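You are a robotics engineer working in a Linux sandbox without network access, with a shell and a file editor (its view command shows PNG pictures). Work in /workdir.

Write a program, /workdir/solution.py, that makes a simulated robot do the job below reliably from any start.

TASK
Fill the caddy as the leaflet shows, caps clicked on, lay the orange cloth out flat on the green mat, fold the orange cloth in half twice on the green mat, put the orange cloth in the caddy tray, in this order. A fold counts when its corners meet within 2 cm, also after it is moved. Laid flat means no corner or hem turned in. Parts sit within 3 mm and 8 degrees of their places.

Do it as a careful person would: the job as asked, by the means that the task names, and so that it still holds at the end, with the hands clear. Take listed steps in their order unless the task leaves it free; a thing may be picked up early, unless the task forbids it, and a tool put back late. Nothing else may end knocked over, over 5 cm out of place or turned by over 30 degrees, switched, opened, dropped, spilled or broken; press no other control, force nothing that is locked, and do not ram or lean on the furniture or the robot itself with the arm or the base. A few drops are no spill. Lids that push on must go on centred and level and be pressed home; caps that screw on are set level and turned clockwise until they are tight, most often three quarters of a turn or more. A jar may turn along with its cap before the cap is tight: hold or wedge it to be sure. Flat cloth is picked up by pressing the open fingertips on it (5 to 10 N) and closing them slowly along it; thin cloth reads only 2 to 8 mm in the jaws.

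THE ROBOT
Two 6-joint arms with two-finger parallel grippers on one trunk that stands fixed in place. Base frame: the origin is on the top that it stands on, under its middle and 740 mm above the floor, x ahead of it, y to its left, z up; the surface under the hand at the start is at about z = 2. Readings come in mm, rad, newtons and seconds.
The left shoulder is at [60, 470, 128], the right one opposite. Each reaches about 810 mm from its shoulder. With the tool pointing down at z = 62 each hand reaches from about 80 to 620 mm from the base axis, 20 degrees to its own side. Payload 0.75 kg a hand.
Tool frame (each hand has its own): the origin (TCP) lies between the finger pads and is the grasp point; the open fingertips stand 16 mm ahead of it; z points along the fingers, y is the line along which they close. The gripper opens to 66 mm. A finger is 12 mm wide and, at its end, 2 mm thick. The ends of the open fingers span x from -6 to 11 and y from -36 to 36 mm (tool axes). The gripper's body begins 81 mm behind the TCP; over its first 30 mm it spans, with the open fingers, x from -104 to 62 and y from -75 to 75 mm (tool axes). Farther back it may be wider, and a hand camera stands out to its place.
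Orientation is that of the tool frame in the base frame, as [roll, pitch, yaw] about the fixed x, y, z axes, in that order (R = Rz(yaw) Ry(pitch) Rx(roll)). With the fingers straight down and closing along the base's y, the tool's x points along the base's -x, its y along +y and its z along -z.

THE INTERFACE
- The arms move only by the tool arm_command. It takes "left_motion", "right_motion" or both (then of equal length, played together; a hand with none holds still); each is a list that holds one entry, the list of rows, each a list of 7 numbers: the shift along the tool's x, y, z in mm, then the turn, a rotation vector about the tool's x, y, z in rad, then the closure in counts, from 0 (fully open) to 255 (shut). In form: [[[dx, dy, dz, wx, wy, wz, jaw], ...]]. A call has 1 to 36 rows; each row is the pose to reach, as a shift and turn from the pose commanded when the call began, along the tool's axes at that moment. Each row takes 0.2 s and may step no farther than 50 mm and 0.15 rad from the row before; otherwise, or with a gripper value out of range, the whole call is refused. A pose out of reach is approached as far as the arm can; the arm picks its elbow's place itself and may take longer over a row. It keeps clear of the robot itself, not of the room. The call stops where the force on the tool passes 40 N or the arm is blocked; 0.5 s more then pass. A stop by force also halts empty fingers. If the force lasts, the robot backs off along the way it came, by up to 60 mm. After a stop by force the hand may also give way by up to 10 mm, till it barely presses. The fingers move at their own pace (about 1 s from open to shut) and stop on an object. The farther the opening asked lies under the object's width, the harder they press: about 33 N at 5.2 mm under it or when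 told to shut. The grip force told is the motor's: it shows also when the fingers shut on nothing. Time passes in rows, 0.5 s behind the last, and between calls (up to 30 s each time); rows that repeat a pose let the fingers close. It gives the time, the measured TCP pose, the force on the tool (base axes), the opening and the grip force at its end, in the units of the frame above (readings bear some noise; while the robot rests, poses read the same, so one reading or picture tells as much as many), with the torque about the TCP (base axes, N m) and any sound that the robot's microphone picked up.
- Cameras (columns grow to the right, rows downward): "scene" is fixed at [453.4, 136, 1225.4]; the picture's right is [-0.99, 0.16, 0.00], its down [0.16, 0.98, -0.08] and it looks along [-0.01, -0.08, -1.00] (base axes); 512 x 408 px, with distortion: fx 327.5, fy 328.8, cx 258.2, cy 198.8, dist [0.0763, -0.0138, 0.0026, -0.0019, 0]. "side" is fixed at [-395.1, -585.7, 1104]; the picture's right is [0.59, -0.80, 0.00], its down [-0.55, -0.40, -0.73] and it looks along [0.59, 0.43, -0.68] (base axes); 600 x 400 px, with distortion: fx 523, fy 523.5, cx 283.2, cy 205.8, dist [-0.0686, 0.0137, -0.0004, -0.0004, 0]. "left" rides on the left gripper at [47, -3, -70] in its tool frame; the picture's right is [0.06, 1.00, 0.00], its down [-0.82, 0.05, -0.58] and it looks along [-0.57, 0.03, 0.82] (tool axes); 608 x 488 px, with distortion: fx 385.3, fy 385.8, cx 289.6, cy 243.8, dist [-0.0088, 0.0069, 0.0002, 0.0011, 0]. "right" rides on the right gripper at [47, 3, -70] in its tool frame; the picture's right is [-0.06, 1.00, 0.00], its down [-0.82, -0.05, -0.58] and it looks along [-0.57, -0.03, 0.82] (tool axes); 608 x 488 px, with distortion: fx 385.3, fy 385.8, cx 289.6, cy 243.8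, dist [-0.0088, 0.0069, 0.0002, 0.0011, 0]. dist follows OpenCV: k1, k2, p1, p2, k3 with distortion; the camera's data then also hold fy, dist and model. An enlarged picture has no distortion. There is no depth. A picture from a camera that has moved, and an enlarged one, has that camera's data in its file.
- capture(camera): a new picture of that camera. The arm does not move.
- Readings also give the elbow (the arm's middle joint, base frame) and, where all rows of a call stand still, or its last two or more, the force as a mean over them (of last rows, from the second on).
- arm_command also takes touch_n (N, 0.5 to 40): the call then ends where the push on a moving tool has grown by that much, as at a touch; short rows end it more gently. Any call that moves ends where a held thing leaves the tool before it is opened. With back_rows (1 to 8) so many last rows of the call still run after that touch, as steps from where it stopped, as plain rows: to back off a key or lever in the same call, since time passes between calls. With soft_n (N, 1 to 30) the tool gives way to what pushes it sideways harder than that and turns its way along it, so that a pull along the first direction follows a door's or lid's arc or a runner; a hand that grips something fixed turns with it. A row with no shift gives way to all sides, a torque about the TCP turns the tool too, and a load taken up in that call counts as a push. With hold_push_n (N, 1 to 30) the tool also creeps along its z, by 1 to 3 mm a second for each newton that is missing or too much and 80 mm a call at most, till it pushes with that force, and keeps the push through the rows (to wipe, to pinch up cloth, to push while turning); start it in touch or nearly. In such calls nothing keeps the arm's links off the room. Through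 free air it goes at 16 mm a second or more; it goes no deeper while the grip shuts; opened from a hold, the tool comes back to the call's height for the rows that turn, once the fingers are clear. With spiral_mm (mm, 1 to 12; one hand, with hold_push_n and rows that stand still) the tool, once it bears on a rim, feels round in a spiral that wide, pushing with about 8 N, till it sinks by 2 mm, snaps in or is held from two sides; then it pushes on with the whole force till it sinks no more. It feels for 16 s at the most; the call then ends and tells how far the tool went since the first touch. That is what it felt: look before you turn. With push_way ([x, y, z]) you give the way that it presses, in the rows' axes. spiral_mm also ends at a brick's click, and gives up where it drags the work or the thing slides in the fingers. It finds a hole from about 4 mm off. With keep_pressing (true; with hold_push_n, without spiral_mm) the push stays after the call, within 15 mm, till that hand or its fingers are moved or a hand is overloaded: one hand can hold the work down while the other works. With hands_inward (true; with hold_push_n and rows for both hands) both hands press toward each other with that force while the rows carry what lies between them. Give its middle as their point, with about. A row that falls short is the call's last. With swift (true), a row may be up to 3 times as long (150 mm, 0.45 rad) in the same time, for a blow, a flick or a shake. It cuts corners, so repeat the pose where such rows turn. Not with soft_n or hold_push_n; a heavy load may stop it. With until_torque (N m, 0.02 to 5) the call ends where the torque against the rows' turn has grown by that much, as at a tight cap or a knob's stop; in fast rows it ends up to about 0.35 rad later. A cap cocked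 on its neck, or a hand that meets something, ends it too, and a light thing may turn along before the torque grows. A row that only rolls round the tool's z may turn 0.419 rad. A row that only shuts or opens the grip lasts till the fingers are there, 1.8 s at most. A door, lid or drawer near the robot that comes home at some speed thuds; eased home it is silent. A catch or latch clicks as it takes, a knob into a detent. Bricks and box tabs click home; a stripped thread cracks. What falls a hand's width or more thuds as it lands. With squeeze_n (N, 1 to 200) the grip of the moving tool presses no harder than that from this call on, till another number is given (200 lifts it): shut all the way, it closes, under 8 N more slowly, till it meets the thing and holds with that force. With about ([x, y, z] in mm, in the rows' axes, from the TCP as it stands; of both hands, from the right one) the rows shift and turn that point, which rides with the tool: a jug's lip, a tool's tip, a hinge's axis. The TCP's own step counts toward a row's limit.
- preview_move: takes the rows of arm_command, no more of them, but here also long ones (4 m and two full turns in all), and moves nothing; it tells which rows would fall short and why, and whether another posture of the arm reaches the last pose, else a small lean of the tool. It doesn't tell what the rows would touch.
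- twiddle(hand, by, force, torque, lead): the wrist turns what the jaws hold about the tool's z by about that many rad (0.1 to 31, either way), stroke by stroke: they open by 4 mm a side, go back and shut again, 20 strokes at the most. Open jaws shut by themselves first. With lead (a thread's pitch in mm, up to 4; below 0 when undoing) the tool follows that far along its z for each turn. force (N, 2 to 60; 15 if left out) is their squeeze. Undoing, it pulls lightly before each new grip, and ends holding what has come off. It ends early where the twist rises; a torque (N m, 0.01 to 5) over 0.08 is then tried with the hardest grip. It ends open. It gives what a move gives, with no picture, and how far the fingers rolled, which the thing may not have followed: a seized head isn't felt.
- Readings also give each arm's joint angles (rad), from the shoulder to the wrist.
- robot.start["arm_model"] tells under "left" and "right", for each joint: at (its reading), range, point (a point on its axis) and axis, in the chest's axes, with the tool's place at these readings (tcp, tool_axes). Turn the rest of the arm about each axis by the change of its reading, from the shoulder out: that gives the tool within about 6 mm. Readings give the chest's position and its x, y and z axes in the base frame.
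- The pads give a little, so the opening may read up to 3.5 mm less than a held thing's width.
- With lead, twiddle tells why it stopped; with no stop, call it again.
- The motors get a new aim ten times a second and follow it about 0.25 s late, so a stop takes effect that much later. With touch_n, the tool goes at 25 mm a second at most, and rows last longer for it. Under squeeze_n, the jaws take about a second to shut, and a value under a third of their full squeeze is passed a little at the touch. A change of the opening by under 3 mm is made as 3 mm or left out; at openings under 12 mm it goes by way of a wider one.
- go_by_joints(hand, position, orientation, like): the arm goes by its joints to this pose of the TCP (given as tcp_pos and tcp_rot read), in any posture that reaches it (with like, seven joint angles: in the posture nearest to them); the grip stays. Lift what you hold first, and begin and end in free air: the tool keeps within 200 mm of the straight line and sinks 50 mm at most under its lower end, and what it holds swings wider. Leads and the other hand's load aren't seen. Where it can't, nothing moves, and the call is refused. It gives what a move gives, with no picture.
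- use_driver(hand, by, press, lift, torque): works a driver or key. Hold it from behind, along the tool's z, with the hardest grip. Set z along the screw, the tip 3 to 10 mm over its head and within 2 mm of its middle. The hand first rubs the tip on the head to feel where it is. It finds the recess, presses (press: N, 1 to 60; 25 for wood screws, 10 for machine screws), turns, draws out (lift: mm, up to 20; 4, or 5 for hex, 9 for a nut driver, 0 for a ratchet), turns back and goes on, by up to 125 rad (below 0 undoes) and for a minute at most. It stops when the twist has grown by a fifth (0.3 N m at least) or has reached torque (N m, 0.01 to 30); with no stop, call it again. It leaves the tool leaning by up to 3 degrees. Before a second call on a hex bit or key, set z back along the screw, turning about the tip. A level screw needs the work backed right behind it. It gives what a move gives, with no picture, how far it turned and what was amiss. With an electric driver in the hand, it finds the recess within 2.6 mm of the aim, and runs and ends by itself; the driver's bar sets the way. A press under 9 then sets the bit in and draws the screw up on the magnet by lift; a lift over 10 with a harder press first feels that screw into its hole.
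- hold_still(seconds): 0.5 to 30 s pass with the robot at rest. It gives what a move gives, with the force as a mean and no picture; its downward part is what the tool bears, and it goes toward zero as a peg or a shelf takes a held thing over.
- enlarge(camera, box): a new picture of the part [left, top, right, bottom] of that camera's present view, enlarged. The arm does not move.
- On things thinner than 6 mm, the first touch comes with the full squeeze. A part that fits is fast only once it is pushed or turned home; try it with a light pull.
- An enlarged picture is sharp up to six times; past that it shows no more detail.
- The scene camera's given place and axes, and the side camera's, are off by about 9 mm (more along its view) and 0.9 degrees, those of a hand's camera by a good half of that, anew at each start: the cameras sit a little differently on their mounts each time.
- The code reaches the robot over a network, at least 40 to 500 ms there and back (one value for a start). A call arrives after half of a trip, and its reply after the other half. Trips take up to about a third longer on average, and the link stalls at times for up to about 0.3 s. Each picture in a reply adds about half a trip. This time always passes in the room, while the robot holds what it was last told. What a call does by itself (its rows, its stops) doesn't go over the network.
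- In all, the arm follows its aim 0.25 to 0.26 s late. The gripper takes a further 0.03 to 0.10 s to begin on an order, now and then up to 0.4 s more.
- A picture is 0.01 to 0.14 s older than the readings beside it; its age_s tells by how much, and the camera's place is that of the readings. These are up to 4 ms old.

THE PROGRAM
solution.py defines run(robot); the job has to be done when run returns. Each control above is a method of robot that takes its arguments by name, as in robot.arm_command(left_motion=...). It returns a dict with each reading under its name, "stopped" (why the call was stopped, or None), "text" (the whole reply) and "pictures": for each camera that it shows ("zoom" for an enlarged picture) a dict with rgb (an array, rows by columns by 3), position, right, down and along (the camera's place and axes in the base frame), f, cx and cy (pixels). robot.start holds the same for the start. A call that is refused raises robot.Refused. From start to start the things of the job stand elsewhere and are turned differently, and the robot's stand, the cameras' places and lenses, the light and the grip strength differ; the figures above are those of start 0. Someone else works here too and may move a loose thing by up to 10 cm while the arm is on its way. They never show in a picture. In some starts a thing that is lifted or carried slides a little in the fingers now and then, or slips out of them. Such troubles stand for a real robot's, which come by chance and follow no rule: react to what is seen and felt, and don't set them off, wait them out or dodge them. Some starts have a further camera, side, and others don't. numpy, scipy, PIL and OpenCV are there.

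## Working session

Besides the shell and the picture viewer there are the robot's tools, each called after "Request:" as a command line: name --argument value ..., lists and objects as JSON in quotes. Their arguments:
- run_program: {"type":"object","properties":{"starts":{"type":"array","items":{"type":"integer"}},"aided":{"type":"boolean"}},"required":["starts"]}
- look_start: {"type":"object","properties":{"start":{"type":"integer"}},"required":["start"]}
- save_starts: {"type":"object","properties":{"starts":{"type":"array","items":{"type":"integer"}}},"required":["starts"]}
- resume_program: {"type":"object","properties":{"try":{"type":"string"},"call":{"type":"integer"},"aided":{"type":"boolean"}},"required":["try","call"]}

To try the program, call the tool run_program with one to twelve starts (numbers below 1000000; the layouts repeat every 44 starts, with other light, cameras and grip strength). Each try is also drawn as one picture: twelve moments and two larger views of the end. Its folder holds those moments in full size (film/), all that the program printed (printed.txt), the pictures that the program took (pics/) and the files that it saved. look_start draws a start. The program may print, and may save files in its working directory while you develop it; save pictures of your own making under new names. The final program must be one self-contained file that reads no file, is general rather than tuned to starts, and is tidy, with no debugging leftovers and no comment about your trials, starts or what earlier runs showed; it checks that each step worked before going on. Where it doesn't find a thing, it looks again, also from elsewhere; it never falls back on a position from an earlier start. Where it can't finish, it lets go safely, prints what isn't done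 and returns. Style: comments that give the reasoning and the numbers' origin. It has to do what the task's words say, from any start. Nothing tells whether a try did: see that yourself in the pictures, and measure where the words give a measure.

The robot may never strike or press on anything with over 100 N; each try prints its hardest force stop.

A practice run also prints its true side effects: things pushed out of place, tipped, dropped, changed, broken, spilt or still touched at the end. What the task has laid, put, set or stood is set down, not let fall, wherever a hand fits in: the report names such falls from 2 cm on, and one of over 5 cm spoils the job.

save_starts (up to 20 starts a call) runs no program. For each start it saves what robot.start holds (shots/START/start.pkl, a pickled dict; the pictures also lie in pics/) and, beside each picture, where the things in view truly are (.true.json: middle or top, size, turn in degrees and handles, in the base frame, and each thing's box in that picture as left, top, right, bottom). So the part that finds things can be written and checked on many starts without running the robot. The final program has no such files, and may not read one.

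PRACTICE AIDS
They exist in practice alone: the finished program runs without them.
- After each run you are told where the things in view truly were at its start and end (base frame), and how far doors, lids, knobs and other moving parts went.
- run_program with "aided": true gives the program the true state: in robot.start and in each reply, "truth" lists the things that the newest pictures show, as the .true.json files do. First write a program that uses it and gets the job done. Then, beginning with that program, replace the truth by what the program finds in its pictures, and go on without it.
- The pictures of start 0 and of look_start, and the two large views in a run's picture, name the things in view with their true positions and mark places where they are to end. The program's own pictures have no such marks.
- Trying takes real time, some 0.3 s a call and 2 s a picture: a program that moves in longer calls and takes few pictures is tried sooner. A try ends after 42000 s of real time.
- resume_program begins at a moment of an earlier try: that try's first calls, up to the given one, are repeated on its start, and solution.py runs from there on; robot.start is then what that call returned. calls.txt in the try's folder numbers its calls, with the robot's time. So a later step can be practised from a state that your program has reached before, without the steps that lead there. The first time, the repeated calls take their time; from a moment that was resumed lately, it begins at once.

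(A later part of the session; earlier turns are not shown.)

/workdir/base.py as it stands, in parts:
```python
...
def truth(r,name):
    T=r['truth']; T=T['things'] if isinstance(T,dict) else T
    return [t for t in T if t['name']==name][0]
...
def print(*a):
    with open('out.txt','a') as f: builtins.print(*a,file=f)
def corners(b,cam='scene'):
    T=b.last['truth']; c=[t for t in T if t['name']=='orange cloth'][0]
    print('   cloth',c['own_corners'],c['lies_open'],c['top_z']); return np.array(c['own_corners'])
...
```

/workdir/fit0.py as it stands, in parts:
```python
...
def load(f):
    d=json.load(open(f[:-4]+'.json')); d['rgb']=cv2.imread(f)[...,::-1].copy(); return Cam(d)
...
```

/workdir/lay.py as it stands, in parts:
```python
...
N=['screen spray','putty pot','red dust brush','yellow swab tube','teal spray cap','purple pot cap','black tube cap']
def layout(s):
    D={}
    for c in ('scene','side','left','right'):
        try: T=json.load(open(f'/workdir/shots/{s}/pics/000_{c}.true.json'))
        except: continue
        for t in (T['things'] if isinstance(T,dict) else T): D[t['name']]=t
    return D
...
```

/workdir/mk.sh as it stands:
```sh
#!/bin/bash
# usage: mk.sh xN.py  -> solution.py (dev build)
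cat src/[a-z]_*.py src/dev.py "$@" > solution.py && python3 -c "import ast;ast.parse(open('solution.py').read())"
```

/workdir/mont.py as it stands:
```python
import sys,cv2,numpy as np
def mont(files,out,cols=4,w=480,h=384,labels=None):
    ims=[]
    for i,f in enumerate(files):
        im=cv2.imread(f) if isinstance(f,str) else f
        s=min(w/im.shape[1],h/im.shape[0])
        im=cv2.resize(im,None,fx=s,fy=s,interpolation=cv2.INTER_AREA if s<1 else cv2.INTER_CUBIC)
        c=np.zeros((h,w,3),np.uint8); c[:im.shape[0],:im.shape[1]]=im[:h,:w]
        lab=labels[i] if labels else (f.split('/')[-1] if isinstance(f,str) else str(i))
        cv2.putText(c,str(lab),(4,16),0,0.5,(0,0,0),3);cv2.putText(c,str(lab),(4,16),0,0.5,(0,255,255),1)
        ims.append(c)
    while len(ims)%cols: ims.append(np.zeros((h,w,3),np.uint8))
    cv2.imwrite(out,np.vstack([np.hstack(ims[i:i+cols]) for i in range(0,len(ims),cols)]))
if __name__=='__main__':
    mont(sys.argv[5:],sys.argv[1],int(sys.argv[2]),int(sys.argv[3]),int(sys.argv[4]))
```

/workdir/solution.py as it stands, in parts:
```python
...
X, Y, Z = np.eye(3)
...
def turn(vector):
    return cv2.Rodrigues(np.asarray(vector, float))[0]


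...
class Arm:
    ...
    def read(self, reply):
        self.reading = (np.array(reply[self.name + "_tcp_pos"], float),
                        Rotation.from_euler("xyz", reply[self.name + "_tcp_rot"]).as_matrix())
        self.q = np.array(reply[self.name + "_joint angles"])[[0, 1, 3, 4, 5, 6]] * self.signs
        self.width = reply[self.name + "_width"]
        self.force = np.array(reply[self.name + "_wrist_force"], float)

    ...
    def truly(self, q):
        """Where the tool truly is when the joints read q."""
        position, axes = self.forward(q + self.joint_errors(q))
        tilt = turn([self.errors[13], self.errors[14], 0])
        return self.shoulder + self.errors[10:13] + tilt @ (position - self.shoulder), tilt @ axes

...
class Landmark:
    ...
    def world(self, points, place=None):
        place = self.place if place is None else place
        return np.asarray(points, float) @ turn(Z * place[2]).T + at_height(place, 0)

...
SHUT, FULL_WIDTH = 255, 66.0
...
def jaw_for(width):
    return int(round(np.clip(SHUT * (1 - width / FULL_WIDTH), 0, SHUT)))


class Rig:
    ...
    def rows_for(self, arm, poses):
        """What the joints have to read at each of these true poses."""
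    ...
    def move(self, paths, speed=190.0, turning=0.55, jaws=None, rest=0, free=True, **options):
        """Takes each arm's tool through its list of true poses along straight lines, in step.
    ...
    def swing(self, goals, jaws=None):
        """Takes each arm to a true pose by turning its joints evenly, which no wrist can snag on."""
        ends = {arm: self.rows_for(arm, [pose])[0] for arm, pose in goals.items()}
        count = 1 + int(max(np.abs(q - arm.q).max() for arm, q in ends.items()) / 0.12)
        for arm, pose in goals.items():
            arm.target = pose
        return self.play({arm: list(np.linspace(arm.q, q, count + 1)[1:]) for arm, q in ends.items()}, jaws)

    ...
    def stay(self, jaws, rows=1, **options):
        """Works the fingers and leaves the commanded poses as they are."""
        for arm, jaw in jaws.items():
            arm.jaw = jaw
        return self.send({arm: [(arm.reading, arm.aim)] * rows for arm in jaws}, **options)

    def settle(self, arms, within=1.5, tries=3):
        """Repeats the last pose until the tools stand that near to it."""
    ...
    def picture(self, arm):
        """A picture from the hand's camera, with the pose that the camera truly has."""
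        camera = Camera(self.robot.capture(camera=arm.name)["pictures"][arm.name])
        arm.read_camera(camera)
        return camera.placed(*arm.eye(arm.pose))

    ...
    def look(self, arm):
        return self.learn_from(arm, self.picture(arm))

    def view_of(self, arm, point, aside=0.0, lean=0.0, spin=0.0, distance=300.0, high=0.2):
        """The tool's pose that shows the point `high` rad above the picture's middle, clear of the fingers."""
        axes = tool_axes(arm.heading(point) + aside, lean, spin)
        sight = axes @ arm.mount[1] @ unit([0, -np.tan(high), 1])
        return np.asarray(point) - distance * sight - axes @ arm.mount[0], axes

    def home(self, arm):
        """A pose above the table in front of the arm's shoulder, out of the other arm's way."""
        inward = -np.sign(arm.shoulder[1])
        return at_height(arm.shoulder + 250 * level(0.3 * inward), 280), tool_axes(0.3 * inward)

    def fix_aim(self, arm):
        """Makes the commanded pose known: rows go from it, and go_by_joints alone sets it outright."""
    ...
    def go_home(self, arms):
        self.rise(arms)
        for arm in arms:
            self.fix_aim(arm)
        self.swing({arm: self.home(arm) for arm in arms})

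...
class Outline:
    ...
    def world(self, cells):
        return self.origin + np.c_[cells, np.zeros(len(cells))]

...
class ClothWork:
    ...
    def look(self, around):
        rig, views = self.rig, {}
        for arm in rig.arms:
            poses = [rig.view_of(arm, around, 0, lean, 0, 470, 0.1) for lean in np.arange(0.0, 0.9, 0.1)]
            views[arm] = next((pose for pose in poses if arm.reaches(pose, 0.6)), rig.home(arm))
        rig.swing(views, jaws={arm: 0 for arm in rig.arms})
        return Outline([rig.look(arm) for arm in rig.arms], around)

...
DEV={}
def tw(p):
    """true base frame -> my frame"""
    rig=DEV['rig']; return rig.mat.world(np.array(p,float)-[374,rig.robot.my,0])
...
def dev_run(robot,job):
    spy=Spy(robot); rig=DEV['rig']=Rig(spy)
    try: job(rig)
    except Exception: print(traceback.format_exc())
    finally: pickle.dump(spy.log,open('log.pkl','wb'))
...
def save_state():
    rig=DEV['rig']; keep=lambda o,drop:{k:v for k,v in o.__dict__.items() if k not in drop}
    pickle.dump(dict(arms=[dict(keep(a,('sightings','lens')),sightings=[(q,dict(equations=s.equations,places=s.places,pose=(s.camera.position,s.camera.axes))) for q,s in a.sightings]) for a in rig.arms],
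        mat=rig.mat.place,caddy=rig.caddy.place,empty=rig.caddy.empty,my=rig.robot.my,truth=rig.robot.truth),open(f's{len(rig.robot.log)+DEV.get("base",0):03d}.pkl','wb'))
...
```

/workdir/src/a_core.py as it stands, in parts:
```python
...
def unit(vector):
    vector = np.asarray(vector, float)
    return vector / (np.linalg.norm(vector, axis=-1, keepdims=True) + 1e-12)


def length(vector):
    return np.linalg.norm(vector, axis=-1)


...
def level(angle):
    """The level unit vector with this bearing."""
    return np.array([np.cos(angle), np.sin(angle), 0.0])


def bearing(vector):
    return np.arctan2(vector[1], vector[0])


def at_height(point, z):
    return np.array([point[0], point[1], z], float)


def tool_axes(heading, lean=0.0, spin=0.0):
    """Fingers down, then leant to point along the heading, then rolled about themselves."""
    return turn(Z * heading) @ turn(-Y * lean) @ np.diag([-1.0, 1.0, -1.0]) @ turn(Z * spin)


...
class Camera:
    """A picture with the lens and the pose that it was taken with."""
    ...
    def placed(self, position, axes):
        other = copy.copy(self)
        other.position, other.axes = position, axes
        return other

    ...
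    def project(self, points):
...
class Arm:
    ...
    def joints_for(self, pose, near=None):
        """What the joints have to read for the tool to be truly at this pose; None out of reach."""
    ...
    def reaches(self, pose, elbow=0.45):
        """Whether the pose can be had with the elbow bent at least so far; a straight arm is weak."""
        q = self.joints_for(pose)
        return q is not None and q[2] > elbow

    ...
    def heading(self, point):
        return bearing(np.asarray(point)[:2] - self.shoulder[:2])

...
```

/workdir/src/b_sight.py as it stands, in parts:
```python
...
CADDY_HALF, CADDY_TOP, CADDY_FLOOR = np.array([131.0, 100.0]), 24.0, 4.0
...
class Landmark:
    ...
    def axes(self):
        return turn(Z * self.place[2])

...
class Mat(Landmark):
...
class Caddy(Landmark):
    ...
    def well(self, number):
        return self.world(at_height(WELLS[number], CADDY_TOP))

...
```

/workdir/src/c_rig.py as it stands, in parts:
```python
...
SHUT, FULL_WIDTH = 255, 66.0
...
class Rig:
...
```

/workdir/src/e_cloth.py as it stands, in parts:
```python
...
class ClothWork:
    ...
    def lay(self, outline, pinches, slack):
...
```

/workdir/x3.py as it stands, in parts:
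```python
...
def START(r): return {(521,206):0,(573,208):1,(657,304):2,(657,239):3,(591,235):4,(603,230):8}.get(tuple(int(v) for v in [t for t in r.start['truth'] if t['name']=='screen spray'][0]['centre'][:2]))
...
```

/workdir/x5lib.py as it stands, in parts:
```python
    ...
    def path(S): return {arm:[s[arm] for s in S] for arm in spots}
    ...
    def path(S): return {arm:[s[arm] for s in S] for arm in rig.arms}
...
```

```bash
cd /workdir && cat > prof.py <<'E'
from off import *
from mont import mont
D=pickle.load(open('runs/030_start4/prof.pkl','rb')); ims=[]
for n,p,c,z,mount,q,fw in D:
    C=Camera.__new__(Camera); C.__dict__.update(c); k=Camera(z)
    # put the zoom camera where the calibrated camera is
    raw=fw[1]@mount[1]; k=k.placed(C.position,C.axes@raw.T@k.axes)
    h=p[2]*2; b=level(bearing(p-k.position)); s=np.cross(Z,b)
    # resample on the vertical plane through the axis, 6 px per mm
    zs=np.arange(104,-16,-1/6); ys=np.arange(26,-26,-1/6)
    pts=at_height(p,0)+zs[:,None,None]*Z+ys[None,:,None]*s; u=k.project(pts).astype(np.float32)
    im=cv2.remap(k.rgb[...,::-1].copy(),u[...,0],u[...,1],cv2.INTER_CUBIC)
    for zz in range(0,101,10):
        y=int((104-zz)*6); cv2.line(im,(0,y),(25,y),(0,0,255),1); cv2.putText(im,str(zz),(0,y-2),0,.4,(0,0,255),1)
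    for yy in range(-20,21,5): x=int((26-yy)*6); cv2.line(im,(x,0),(x,14 if yy%10 else 24),(0,0,255),1)
    ims.append(im); print(n,'elev',np.degrees(np.arcsin(-unit(p-k.position)[2])).round(1))
cv2.imwrite('v/m.png',np.hstack(ims))
E
python3 prof.py
```

```text
screen spray elev 42.9
putty pot elev 44.3
red dust brush elev 43.9
yellow swab tube elev 44.3
teal spray cap elev 44.4
purple pot cap elev 43.6
black tube cap elev 44.1
```

View /workdir/v/m.png

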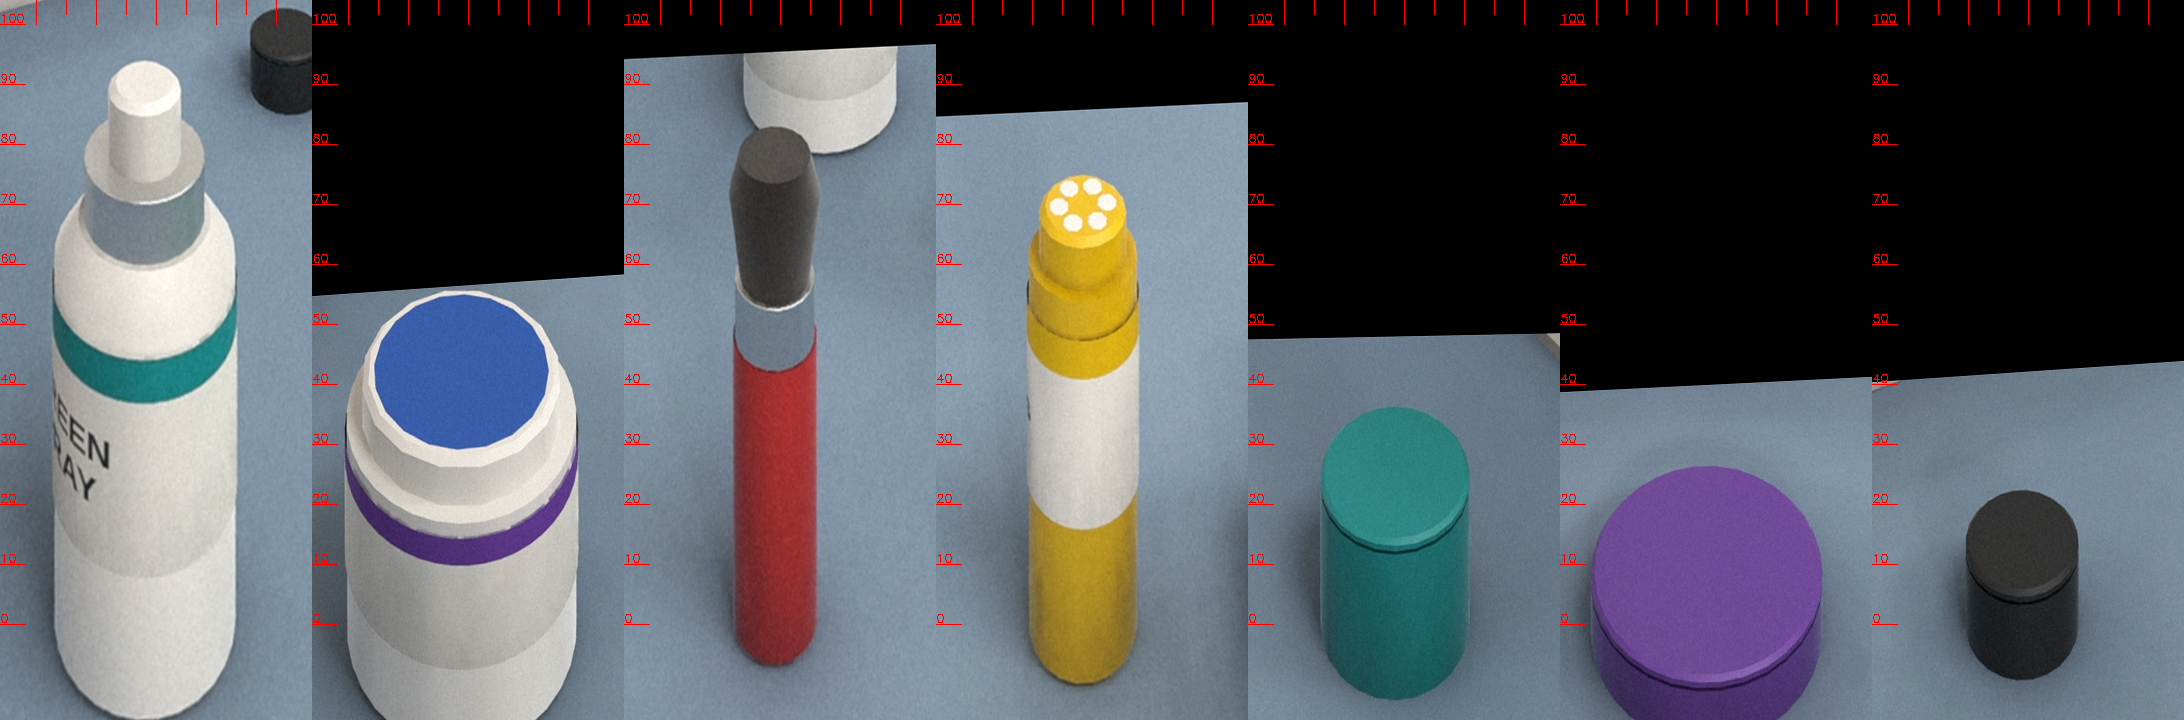

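```bash
cd /workdir
python3 - <<'E'
from lay import *
import collections
c=collections.Counter()
for s in range(44):
    D=layout(s); my=D['green mat']['top'][1]
    ph=sorted((t['centre'][1]-my,t['centre'][0]) for n,t in D.items() if 'phone' in n)
    lf=[(n,t['centre'][0],t['centre'][1]-my,t.get('size')) for n,t in D.items() if 'leaflet' in n or 'card' in n]
    P=np.array([D[n]['centre'][:2] for n in N])-[374,my]
    c[(my,ph[0] if ph else None,str(lf))]+=1
    c2=globals().setdefault('A',[]); c2+=P.tolist()
for k,v in sorted(c.items(),key=str): print(k,v)
A=np.array(A); print(A.min(0),A.max(0))
E
python3 mont.py v/m.png 2 700 560 runs/030_start4/pics/065_left.png runs/030_start4/pics/068_left.png runs/030_start4/pics/072_left.png start0/pics/000_side.png
```

```text
(-140.0, (635.0, 467.0), '[]') 1
(-40.0, (635.0, 467.0), "[('caddy leaflet', 646.0, -245.0, [420.0, 193.0, 265.0])]") 3
(-40.0, (635.0, 467.0), '[]') 4
(-40.0, (715.0, 467.0), '[]') 29
(-40.0, None, "[('caddy leaflet', 642.0, -236.0, [420.0, 193.0, 265.0])]") 1
(-40.0, None, "[('caddy leaflet', 646.0, -245.0, [420.0, 193.0, 265.0])]") 1
(-40.0, None, "[('caddy leaflet', 649.0, -254.0, [420.0, 193.0, 265.0])]") 1
(-90.0, (635.0, 467.0), '[]') 3
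(-90.0, (715.0, 467.0), '[]') 1
[55. 15.] [342. 548.]
```

View /workdir/v/m.png

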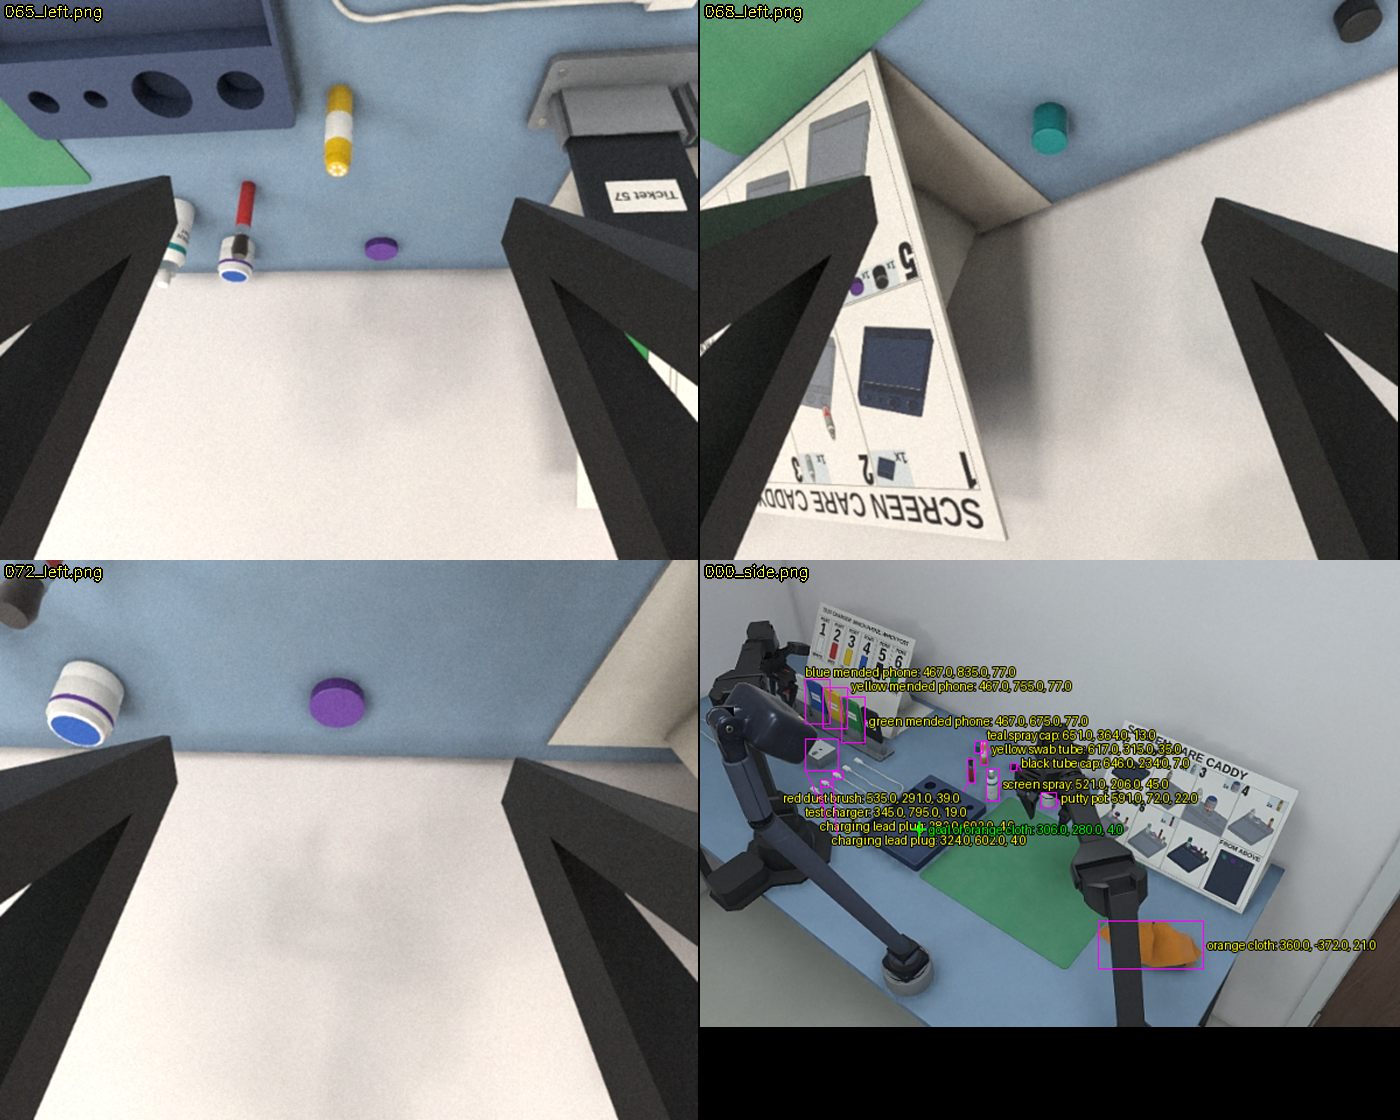

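```bash
cd /workdir && cat > src/d_parts.py <<'E'


# ---------------------------------------------------------------------------
# The caddy's parts: their shapes, the room around them, and how a hand can get at them.
# ---------------------------------------------------------------------------

TIP = np.array([3.0, 0.0, 16.0])  # midway between the fingertips' ends, in the tool's axes
CRUISE = 118.0  # above the tallest thing among the parts, the capped spray in its well


class Part:
    """A round thing that stands on `foot`.  The fingertips reach down to `grip` above that."""

    def __init__(self, name, radius, height, grip, well=None, on=None, seat=None):
        self.name, self.radius, self.height, self.grip = name, radius, height, grip
        self.well, self.on, self.seat = well, on, seat
        self.foot, self.axis = None, Z

    def skin(self):
        """Points over its surface, from its foot."""
        return np.array([self.radius * level(angle) + z * Z for angle in np.arange(8) * np.pi / 4
                         for z in np.linspace(0, self.height, 2 + int(self.height / 20))])


def make_parts():
    """In the leaflet's order.  A cap's seat is the height of its lower rim on its holder."""
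    spray = Part("spray", 15.0, 90.0, 36.0, well=1)
    pot = Part("putty pot", 19.0, 43.0, 24.0, well=2)
    tube = Part("swab tube", 9.0, 70.0, 36.0, well=4)
    return [spray, pot, tube,
            Part("teal cap", 12.5, 25.0, 6.0, on=spray, seat=68.0),
            Part("purple cap", 19.0, 10.0, 2.5, on=pot, seat=35.0),
            Part("black cap", 9.5, 14.0, 3.0, on=tube, seat=62.0),
            Part("brush", 7.5, 78.0, 32.0, well=3)]


def box_points(low, high, step=18.0):
    grid = np.meshgrid(*(np.linspace(a, b, 2 + int((b - a) / step)) for a, b in zip(low, high)))
    points = np.stack(grid, -1).reshape(-1, 3)
    return points[np.any((points == low) | (points == high), 1)]


# The gripper's rails, its marker cube and its wrist by the task's text, and its camera's corners.
HAND_BODY = np.vstack([box_points((-35, -75, -111), (35, 75, -81)), box_points((-104, -35, -135), (-35, 35, -81)),
                       box_points((-40, -40, -200), (40, 40, -111), 30),
                       [(x, y, z) for x, z in ((30, -82), (47, -70), (64, -58), (72, -77), (62, -111)) for y in (-22, 0, 22)]])


def finger_points(width):
    """The fingers taper toward their ends: 10 by 2 mm there, 54 by 24 mm at the body."""
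    return np.array([(x, side * (width / 2 + out), TIP[2] - back) for back in (0, 8, 16, 28, 42, 60, 80)
                     for x in np.linspace(-2 - 0.25 * back, 8 + 0.2 * back, 2 + back // 25)
                     for out in (0, min(2.5 + 0.3 * back, 24)) for side in (-1, 1)])


def box_gap(points, low, high):
    beyond = np.maximum(np.asarray(low) - points, points - np.asarray(high))
    return length(np.maximum(beyond, 0)) + np.minimum(beyond.max(-1), 0)


def room_gap(mat, points):
    """How far these points stay from the wall, the leaflet's easel and the phones' rack."""
    own = mat.own(points)
    return min(376 - own[:, 0].max(), box_gap(own, (168, -480, 0), (400, -22, 275)).min(),
               box_gap(own, (50, 588, 0), (140, 1000, 148)).min(), box_gap(own, (140, 588, 0), (400, 1000, 300)).min())


def part_gap(part, points):
    along = (points - part.foot) @ part.axis
    beyond = np.c_[length(points - part.foot - along[:, None] * part.axis) - part.radius,
                   np.abs(along - part.height / 2) - part.height / 2]
    return (length(np.maximum(beyond, 0)) + np.minimum(beyond.max(1), 0)).min()


def tip_pose(tip, axes):
    return np.asarray(tip, float) - axes @ TIP, axes


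def grip_pose(part, foot, heading, lean):
    """The pads bear on the two lines down the part's sides, which leaning fingers have to cross."""
    axes = tool_axes(heading, lean)
    if lean == 0:
        return tip_pose(foot + part.grip * Z, axes)
    # The camera's housing lies 74 mm behind the fingertips and 61 mm aside: it must clear the table.
    low = max(part.grip + 5 * np.sin(lean), 5 + 61 * np.sin(lean) - 74 * np.cos(lean))
    past = np.clip((part.height - 3 - low) / np.cos(lean), 3, 9)
    return tip_pose(foot + low * Z + past * np.sin(lean) * level(heading), axes)


class Bench:
    """Plans for the left hand, the only one that gets at the caddy and all the parts."""

    def __init__(self, rig):
        self.rig, self.arm, self.parts = rig, rig.left, make_parts()

    def gap(self, poses, width, skip, load=None):
        """The least room that the hand, and the points of its load, have at these poses."""
        fingers = finger_points(width)
        own = np.vstack([HAND_BODY, fingers] + ([] if load is None else [load]))
        points = np.array([place + own @ axes.T for place, axes in poses])
        hand = points[:, :len(HAND_BODY) + len(fingers)].reshape(-1, 3)
        every = points.reshape(-1, 3)
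        gaps = [room_gap(self.rig.mat, every), 4 + points[:, :len(HAND_BODY), 2].min(),
                4 + box_gap(self.rig.caddy.own(hand), np.r_[-CADDY_HALF, 0], np.r_[CADDY_HALF, CADDY_TOP]).min()]
        return min(gaps + [part_gap(part, every) for part in self.parts if part.foot is not None and part not in skip])

    def way_in(self, pose, heading, lean, part, foot, skip):
        """Poses from the cruising height down to this one, and the room that they leave."""
        width = min(FULL_WIDTH, 2 * part.radius + 16)
        load = (foot + part.skin() - pose[0]) @ pose[1]
        best = (-np.inf, None)
        for slant in (0, 0.4, 0.8, 1.3)[:4 if lean else 1]:
            poses = [(pose[0] + up * (Z - slant * level(heading)), pose[1]) for up in np.linspace(CRUISE - foot[2], 0, 7)]
            if all(self.arm.reaches(poses[k], elbow) for k, elbow in ((0, 0.6), (3, 0.5), (6, 0.45))):
                best = max(best, (self.gap(poses, width, skip, load) - 2 * slant, poses), key=lambda way: way[0])
                if best[0] > 8:
                    break
        return best

    def best_way(self, part, foot, leans, skip, make_pose=None):
        """The way to hold a part at `foot` that leaves room, leans little and strains the arm least."""
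        own, best = self.arm.heading(foot), (-np.inf, None)
        for lean in leans:
            if best[0] > 12 - 14 * lean:
                break
            for aside in np.arange(-7, 8) * np.pi / 8 if lean < 0.25 else np.arange(-4, 5) * 0.2:
                pose = make_pose(own + aside) if make_pose else grip_pose(part, foot, own + aside, lean)
                q = self.arm.joints_for(pose)
                if q is None or abs(q[4]) < 0.25 or abs(q[5]) > 2.7:
                    continue
                gap, poses = self.way_in(pose, own + aside, lean, part, foot, skip)
                worth = min(gap, 12) + 3 * min(gap - 4, 0) - 14 * lean - 0.8 * abs(aside) - 25 * max(0.75 - q[2], 0)
                if worth > best[0]:
                    best = (worth, Way(poses, own + aside, lean, gap))
        return best[1]


class Way:
    def __init__(self, poses, heading, lean, gap):
        self.poses, self.heading, self.lean, self.gap = poses, heading, lean, gap
E
sed -i '/^TIP = np.array/d' src/e_cloth.py
cat > t8.py <<'E'
from off import *
from lay import layout,N
import types
order=[N[k] for k in (0,1,3,4,5,6,2)]
rows=[]
t0=time.time()
for s in range(44):
    D=layout(s); my=D['green mat']['top'][1]; st=pickle.load(open(f'shots/{s}/start.pkl','rb'))
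    rig=Rig(types.SimpleNamespace(start=st)); rig.caddy=Caddy((337,my+320,0)); rig.mat=Mat((374,my,0),rig.caddy); B=Bench(rig)
    for p,n in zip(B.parts,order): p.foot=at_height(D[n]['centre'],0)
    o=[]
    for p in B.parts:
        w=B.best_way(p,p.foot,np.arange(0,1.06,.05),[p]); r=length(p.foot[:2]-[60,470])
        if w is None: o.append('NONE %s r=%d'%(p.name,r))
        else:
            q=rig.left.joints_for(w.poses[-1]); rows.append((r,w.lean,w.gap,q[2]))
            if w.gap<6 or w.lean>.85 or q[2]<.6: o.append('%s r=%d lean %.2f aside %.1f gap %.0f elb %.2f'%(p.name,r,w.lean,w.heading-rig.left.heading(p.foot),w.gap,q[2]))
        p.foot=at_height(rig.caddy.well(p.well),4) if p.well else p.on.foot+p.seat*Z
        w=B.best_way(p,p.foot,[0],[p,p.on])
        if s in(0,): print('  place',p.name,w and (round(w.heading,2),round(w.gap,1)))
        if w is None or w.gap<6: o.append('place %s %s'%(p.name,w and round(w.gap,1)))
    if o: print(s,my,o)
R=np.array(rows); print([(l,(R[:,1]>l).mean().round(2)) for l in (0,.2,.35,.5,.7)],time.time()-t0)
E
python3 t8.py
```

```text
  place spray (np.float64(-0.32), np.float64(20.0))
  place putty pot (np.float64(-0.83), np.float64(8.0))
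  place swab tube (np.float64(-0.61), np.float64(20.0))
  place teal cap (np.float64(-0.32), np.float64(33.1))
  place purple cap (np.float64(-0.83), np.float64(12.2))
  place black cap (np.float64(-0.61), np.float64(49.0))
  place brush (np.float64(-1.33), np.float64(12.8))
4 -40.0 ['teal cap r=770 lean 1.05 aside 0.0 gap 8 elb 0.68']
9 -40.0 ['purple cap r=736 lean 0.85 aside 0.0 gap 12 elb 0.79']
10 -90.0 ['putty pot r=744 lean 1.05 aside 0.4 gap 15 elb 0.72']
12 -40.0 ['teal cap r=737 lean 0.85 aside 0.0 gap 16 elb 0.72']
14 -40.0 ['teal cap r=742 lean 0.90 aside 0.0 gap 11 elb 0.76']
16 -40.0 ['putty pot r=713 lean 0.70 aside 0.0 gap 4 elb 0.71', 'black cap r=720 lean 1.05 aside 0.6 gap 9 elb 0.80']
17 -40.0 ['teal cap r=741 lean 0.90 aside 0.0 gap 11 elb 0.77']
19 -40.0 ['black cap r=736 lean 0.85 aside 0.0 gap 13 elb 0.76']
21 -40.0 ['teal cap r=778 lean 1.05 aside 0.0 gap 8 elb 0.56']
22 -40.0 ['swab tube r=730 lean 0.85 aside 0.0 gap 28 elb 0.78']
23 -40.0 ['swab tube r=734 lean 0.85 aside 0.0 gap 12 elb 0.74']
24 -40.0 ['teal cap r=676 lean 1.05 aside -0.8 gap 8 elb 0.94']
26 -90.0 ['putty pot r=749 lean 1.05 aside 0.2 gap 10 elb 0.82']
29 -40.0 ['purple cap r=668 lean 0.85 aside -0.6 gap 11 elb 1.09', 'black cap r=761 lean 1.00 aside 0.0 gap 8 elb 0.73']
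36 -40.0 ['putty pot r=734 lean 0.85 aside 0.0 gap 22 elb 0.75']
39 -40.0 ['brush r=726 lean 0.85 aside 0.0 gap 14 elb 0.83']
40 -40.0 ['putty pot r=715 lean 1.05 aside 0.6 gap 11 elb 0.81']
41 -40.0 ['purple cap r=747 lean 0.85 aside 0.0 gap 12 elb 0.65']
[(0, np.float64(0.64)), (0.2, np.float64(0.45)), (0.35, np.float64(0.37)), (0.5, np.float64(0.22)), (0.7, np.float64(0.11))] 70.8401985168457
```

```bash
cd /workdir && python3 - <<'E'
s=open('src/d_parts.py').read()
s=s.replace('''    past = np.clip(''','''    if low > part.height - 3.5:
        return None
    past = np.clip(''')
s=s.replace('''        for slant in (0, 0.4, 0.8, 1.3)[:4 if lean else 1]:''','''        for slant in np.tan(lean) * np.array([1, 0.6, 0.2])[:3 if lean else 1]:''')
s=s.replace('''best = max(best, (self.gap(poses, width, skip, load) - 2 * slant, poses), key=lambda way: way[0])
                if best[0] > 8:''','''best = max(best, (self.gap(poses, width, skip, load), poses), key=lambda way: way[0])
                if best[0] > 6:''')
s=s.replace("if best[0] > 12 - 14 * lean:","if best[0] > 10 - 20 * lean:")
s=s.replace("q = self.arm.joints_for(pose)\n","q = pose and self.arm.joints_for(pose)\n")
s=s.replace("worth = min(gap, 12) + 3 * min(gap - 4, 0) - 14 * lean","worth = min(gap, 10) + 3 * min(gap - 4, 0) - 20 * lean")
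s=s.replace("- 25 * max(0.75 - q[2], 0)","- 30 * max(0.7 - q[2], 0)")
open('src/d_parts.py','w').write(s)
E
sed -i 's/np.arange(0,1.06,.05)/np.arange(0,1.06,.04)/' t8.py; python3 t8.py | tail -22
cat > x19.py <<'E'
NAMES=dict(zip(['spray','putty pot','swab tube','teal cap','purple cap','black cap','brush'],['screen spray','putty pot','yellow swab tube','teal spray cap','purple pot cap','black tube cap','red dust brush']))
SHOTS=[]
def tpart(p):
    t=DEV['rig'].robot.truth[NAMES[p.name]]; return tw(t['centre'])-Z*p.height/2,t.get('tilt')
def shot(B,tag,part=None,sight=False):
    rig=B.rig; c=rig.look(B.arm) if sight else rig.picture(B.arm)
    SHOTS.append(dict(tag=tag,part=part and part.name,cam=dict(c.__dict__),pose=B.arm.pose,width=B.arm.width,mat=rig.mat.place,caddy=rig.caddy.place,truth={p.name:tpart(p) for p in B.parts},guess={p.name:p.foot for p in B.parts},hold=getattr(B,'hold',None)))
    if part: f,t=tpart(part); print('  TRUE',tag,part.name,f.round(1),'tilt',t,'in tool',((f-B.arm.pose[0])@B.arm.pose[1]).round(1))
    return c
def travel(B,pose,jaw=None):
    rig,arm=B.rig,B.arm; Q=np.linspace(arm.q,rig.rows_for(arm,[pose])[0],9); load=None
    if B.hold: load=B.hold[0]+B.hold[2].skin()@turn(np.cross(Z,B.hold[1])).T
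    g=B.gap([arm.truly(q) for q in Q],66,[B.hold[2]] if B.hold else [],load)
    if g<6: print('  TRAVEL gap',g); rig.swing({arm:rig.home(arm)})
    rig.swing({arm:pose},jaws=None if jaw is None else {arm:jaw})
def pick(B,p):
    rig,arm=B.rig,B.arm
    for k in range(3):
        p.foot=at_height(tpart(p)[0],round(tpart(p)[0][2]/2)*2); w=B.best_way(p,p.foot,np.arange(0,1.06,.04),[p]); print('PICK',p.name,p.foot,'lean %.2f head %.2f gap %.1f'%(w.lean,w.heading,w.gap))
        travel(B,w.poses[0],jaw_for(2*p.radius+16)); rig.move({arm:[w.poses[3]]}); shot(B,'pre',p)
        if length(tpart(p)[0]-p.foot)<4: break
        print('  MOVED'); rig.move({arm:[w.poses[0]]})
    rig.move({arm:[w.poses[6]]},speed=90); rig.settle([arm],1.2,2); rig.stay({arm:SHUT},rows=1)
    place,axes=arm.pose; f=(p.foot-place)@axes; B.hold=(f*[1,0,1],Z@axes,p); print('  HOLD',f,arm.width)
    rig.move({arm:[w.poses[5],w.poses[0]]},speed=120); p.foot=None
    return w
def held_pose(B,foot,heading,lean):
    axes=tool_axes(heading,lean); axes=turn(np.cross(axes@B.hold[1],Z))@axes
    return foot-axes@B.hold[0],axes
def up(pose,z): return pose[0]+z*Z,pose[1]
def let_go(B,p,w):
    rig,arm=B.rig,B.arm; rig.stay({arm:jaw_for(2*p.radius+10)},rows=1); B.hold=None
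    d=arm.pose[0]-w.poses[-1][0]; rig.move({arm:[(w.poses[3][0]+d*[1,1,0],w.poses[3][1])]},speed=100,free=False); shot(B,'after',p)
def stage(B,p,lean):
    rig,arm=B.rig,B.arm; best=None
    for own in [(60,160),(100,160),(20,160),(100,100),(20,100),(170,300),(170,380)]:
        f=rig.mat.world([*own,2. if own[1]<210 else 0]); w=B.best_way(p,f,[lean],[p],lambda h:held_pose(B,f,h,lean)); w2=B.best_way(p,f,[0,.1,.2],[p])
        if w and w2 and min(w.gap,w2.gap)>6: break
    print('STAGE',own,w.heading,w.gap,w2.lean); travel(B,w.poses[0]); shot(B,'held',p)
    rig.move({arm:[up(w.poses[6],10)]},speed=120); rig.move({arm:[up(w.poses[6],-2)]},speed=40,free=False); p.foot=f; let_go(B,p,w); rig.move({arm:[w.poses[0]]}); rig.fix_aim(arm)
def insert(B,p,lean):
    rig,arm=B.rig,B.arm
    if p.well: f=at_height(rig.caddy.well(p.well),4); depth=20
    else: f=p.on.foot+p.seat*Z; depth=min(p.on.height-p.seat,10)
    w=B.best_way(p,f,[lean],[p,p.on],lambda h:held_pose(B,f,h,lean)); w.poses=[up(w.poses[6],z) for z in np.linspace(CRUISE-f[2]+(15 if p.on else 0),0,7)]
    print('INSERT',p.name,f,'head %.2f gap %.1f'%(w.heading,w.gap)); travel(B,w.poses[0]); shot(B,'high',p,True)
    if p.well: f=at_height(rig.caddy.well(p.well),4)
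    end=held_pose(B,f,w.heading,lean)
    rig.move({arm:[up(end,(20 if p.well else p.on.height-p.seat)+12)]},speed=120); shot(B,'low',p)
    rig.move({arm:[up(end,depth+3)]},speed=50); rig.settle([arm],1.0,2); print('  OFF',arm.pose[0]-end[0])
    r=rig.stay({arm:SHUT},rows=3,hold_push_n=10 if p.well else 20,spiral_mm=4,push_way=(arm.aim[1].T@-Z).tolist()); print('  SPIRAL',arm.pose[0]-end[0],r['stopped'],r.get('sound'))
    shot(B,'in',p); p.foot=f; w.poses=[up(end,z) for z in np.linspace(100,0,7)]; let_go(B,p,w)
    if p.on:
        rig.fix_aim(arm); ax=tool_axes(w.heading); top=f+p.height*Z
        rig.move({arm:[tip_pose(top+25*Z,ax)]},jaws={arm:SHUT}); rig.move({arm:[tip_pose(top+9*Z,ax)]},speed=50); rig.settle([arm],1.2,2)
        for F in (15,30):
            r=rig.stay({arm:SHUT},rows=8,hold_push_n=F); print('  PRESS',F,arm.pose[0]+arm.pose[1]@TIP-top,r['stopped'],r.get('sound'))
        rig.move({arm:[tip_pose(top+45*Z,ax)]},speed=100,free=False); shot(B,'pressed',p); w.poses[0]=tip_pose(at_height(top,CRUISE+25),ax)
    else: rig.caddy.empty.discard(p.well)
    rig.move({arm:[(at_height(w.poses[0][0],max(w.poses[0][0][2],CRUISE+16)),w.poses[0][1])]}); rig.fix_aim(arm)
def job(rig):
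    r=rig.robot; r.quiet=True; rig.survey(); r.quiet=False; B=Bench(rig); B.hold=None; arm=B.arm
    try:
        for own in ([200,440,20],[220,170,20]):
            t=rig.mat.world(own); rig.swing({arm:next(v for v in (rig.view_of(arm,t,0,l,0,430,.25) for l in np.arange(0,.9,.1)) if arm.reaches(v,.6))}); shot(B,'over',None,True)
        for p in B.parts: p.foot=at_height(tpart(p)[0],0)
        for p in B.parts:
            try:
                w=pick(B,p)
                if w.lean>.42: stage(B,p,w.lean); w=pick(B,p)
                insert(B,p,w.lean)
            except Setback as e:
                print('SETBACK',e); shot(B,'setback',p); rig.stay({arm:0}); B.hold=None; rig.go_home([arm])
        rig.swing({arm:rig.view_of(arm,rig.caddy.well(2),0,.5,0,300,.3)}); shot(B,'end',None,True)
    finally: pickle.dump(SHOTS,open('shots.pkl','wb')); save_state()
def run(robot): dev_run(robot,job)
E
./mk.sh x19.py
cat > dry2.py <<'E'
"""kinematic dry run from a saved start with perfect arms: python3 dry2.py START"""
import sys,os,types,builtins,pickle
sys.path.insert(0,'/workdir'); from lay import layout
src=open('/workdir/solution.py').read(); G={}; exec(src,G); globals().update(G); G['print']=builtins.print if len(sys.argv)<3 else (lambda *a:builtins.print(*a) if any(k in str(a[0]) for k in('Trace','SETB','WARN','TRAVEL','STAGE')) else None); print=G['print']
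os.makedirs('/tmp/dry',exist_ok=True); os.chdir('/tmp/dry')
def play(self,plans,jaws=None,free=True,**o):
    for arm,plan in plans.items():
        Q=np.array([arm.q]+list(plan)); st=np.abs(np.diff(Q,axis=0)).max(); arm.q=Q[-1]
        if Q[1:,2].min()<.5 or np.abs(Q[1:,4]).min()<.2 or st>.3: print('WARN',arm.name,(arm.pose[0]).round(),'elbow %.2f pitch %.2f step %.2f'%(Q[1:,2].min(),np.abs(Q[1:,4]).min(),st))
    return dict(stopped=None,text='')
Rig.play=play; Rig.send=lambda s,*a,**k:dict(stopped=None,text=''); Rig.fix_aim=lambda s,a:None; Rig.settle=lambda *a,**k:None
Rig.picture=lambda s,a:a.lens; Rig.look=Rig.picture
for s in sys.argv[1].split(','):
    D=layout(int(s)); my=D['green mat']['top'][1]; st=pickle.load(open(f'/workdir/shots/{s}/start.pkl','rb')); st['truth']=list(D.values())
    def survey(rig): rig.caddy=Caddy((337,my+320,0)); rig.mat=Mat((374,my,0),rig.caddy); rig.go_home(rig.arms)
    Rig.survey=survey; builtins.print('start',s); G['run'](types.SimpleNamespace(start=st,Refused=KeyError))
E
python3 dry2.py 0,4,21,16 q
```

```text
  place spray (np.float64(-0.32), np.float64(20.0))
  place putty pot (np.float64(-0.83), np.float64(8.0))
  place swab tube (np.float64(-0.61), np.float64(20.0))
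  place teal cap (np.float64(-0.32), np.float64(33.1))
  place purple cap (np.float64(-0.83), np.float64(12.2))
  place black cap (np.float64(-0.61), np.float64(49.0))
  place brush (np.float64(-1.33), np.float64(12.8))
4 -40.0 ['teal cap r=770 lean 1.04 aside 0.0 gap 9 elb 0.66']
10 -90.0 ['putty pot r=744 lean 1.04 aside 0.4 gap 17 elb 0.71']
14 -40.0 ['teal cap r=742 lean 0.88 aside 0.0 gap 14 elb 0.72']
16 -40.0 ['black cap r=720 lean 0.68 aside 0.0 gap 6 elb 0.62']
17 -40.0 ['teal cap r=741 lean 0.88 aside 0.0 gap 14 elb 0.73']
21 -40.0 ['NONE teal cap r=778']
24 -40.0 ['teal cap r=676 lean 1.04 aside -0.8 gap 8 elb 0.94']
26 -90.0 ['putty pot r=749 lean 0.96 aside 0.2 gap 10 elb 0.70']
29 -40.0 ['black cap r=761 lean 0.92 aside 0.0 gap 9 elb 0.58']
41 -40.0 ['purple cap r=747 lean 0.88 aside 0.0 gap 10 elb 0.71']
[(0, np.float64(0.64)), (0.2, np.float64(0.45)), (0.35, np.float64(0.34)), (0.5, np.float64(0.21)), (0.7, np.float64(0.08))] 52.52254772186279
start 0
STAGE (60, 160) -0.7522611263103564 35.6858413937638 0
Traceback (most recent call last):
  File "<string>", line 1332, in dev_run
  File "<string>", line 1427, in job
_pickle.PicklingError: Can't pickle <class 'Part'>: attribute lookup Part on builtins failed

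start 4
  TRAVEL gap 1.9608329554408783
WARN left [494. 114. 149.] elbow 1.36 pitch 0.01 step 0.11
WARN left [571.  51.  90.] elbow 1.44 pitch 0.01 step 0.12
WARN left [649. -13.  31.] elbow 0.66 pitch 0.05 step 0.17
WARN left [494. 114. 149.] elbow 0.86 pitch 0.01 step 0.20
STAGE (60, 160) -0.15226112631035627 11.000000000000021 0
WARN left [230. 151. 149.] elbow 1.89 pitch 0.08 step 0.11
WARN left [494. 114. 149.] elbow 1.86 pitch 0.01 step 0.11
WARN left [571.  51.  90.] elbow 1.44 pitch 0.01 step 0.12
WARN left [649. -13.  31.] elbow 0.66 pitch 0.05 step 0.17
WARN left [494. 114. 149.] elbow 0.86 pitch 0.01 step 0.20
WARN left [424. 351. 164.] elbow 1.97 pitch 0.02 step 0.10
WARN left [424. 351. 137.] elbow 2.51 pitch 0.12 step 0.06
WARN left [424. 351. 153.] elbow 2.50 pitch 0.11 step 0.09
WARN left [436. 347. 138.] elbow 1.68 pitch 0.06 step 0.17
STAGE (60, 160) -0.5522611263103563 14.214486414209489 0
STAGE (60, 160) -0.5522611263103563 10.304485369632907 0
Traceback (most recent call last):
  File "<string>", line 1332, in dev_run
  File "<string>", line 1427, in job
_pickle.PicklingError: Can't pickle <class 'Part'>: attribute lookup Part on builtins failed

start 21
  TRAVEL gap -1.0661531267297342
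Traceback (most recent call last):
  File "<string>", line 1421, in job
  File "<string>", line 1371, in pick
AttributeError: 'NoneType' object has no attribute 'lean'

During handling of the above exception, another exception occurred:

Traceback (most recent call last):
  File "<string>", line 1332, in dev_run
  File "<string>", line 1427, in job
_pickle.PicklingError: Can't pickle <class 'Part'>: attribute lookup Part on builtins failed

start 16
STAGE (60, 160) -0.9522611263103564 28.32797184253436 0
STAGE (60, 160) -0.35226112631035633 12.929989438925618 0
Traceback (most recent call last):
  File "<string>", line 1332, in dev_run
  File "<string>", line 1427, in job
_pickle.PicklingError: Can't pickle <class 'Part'>: attribute lookup Part on builtins failed
```

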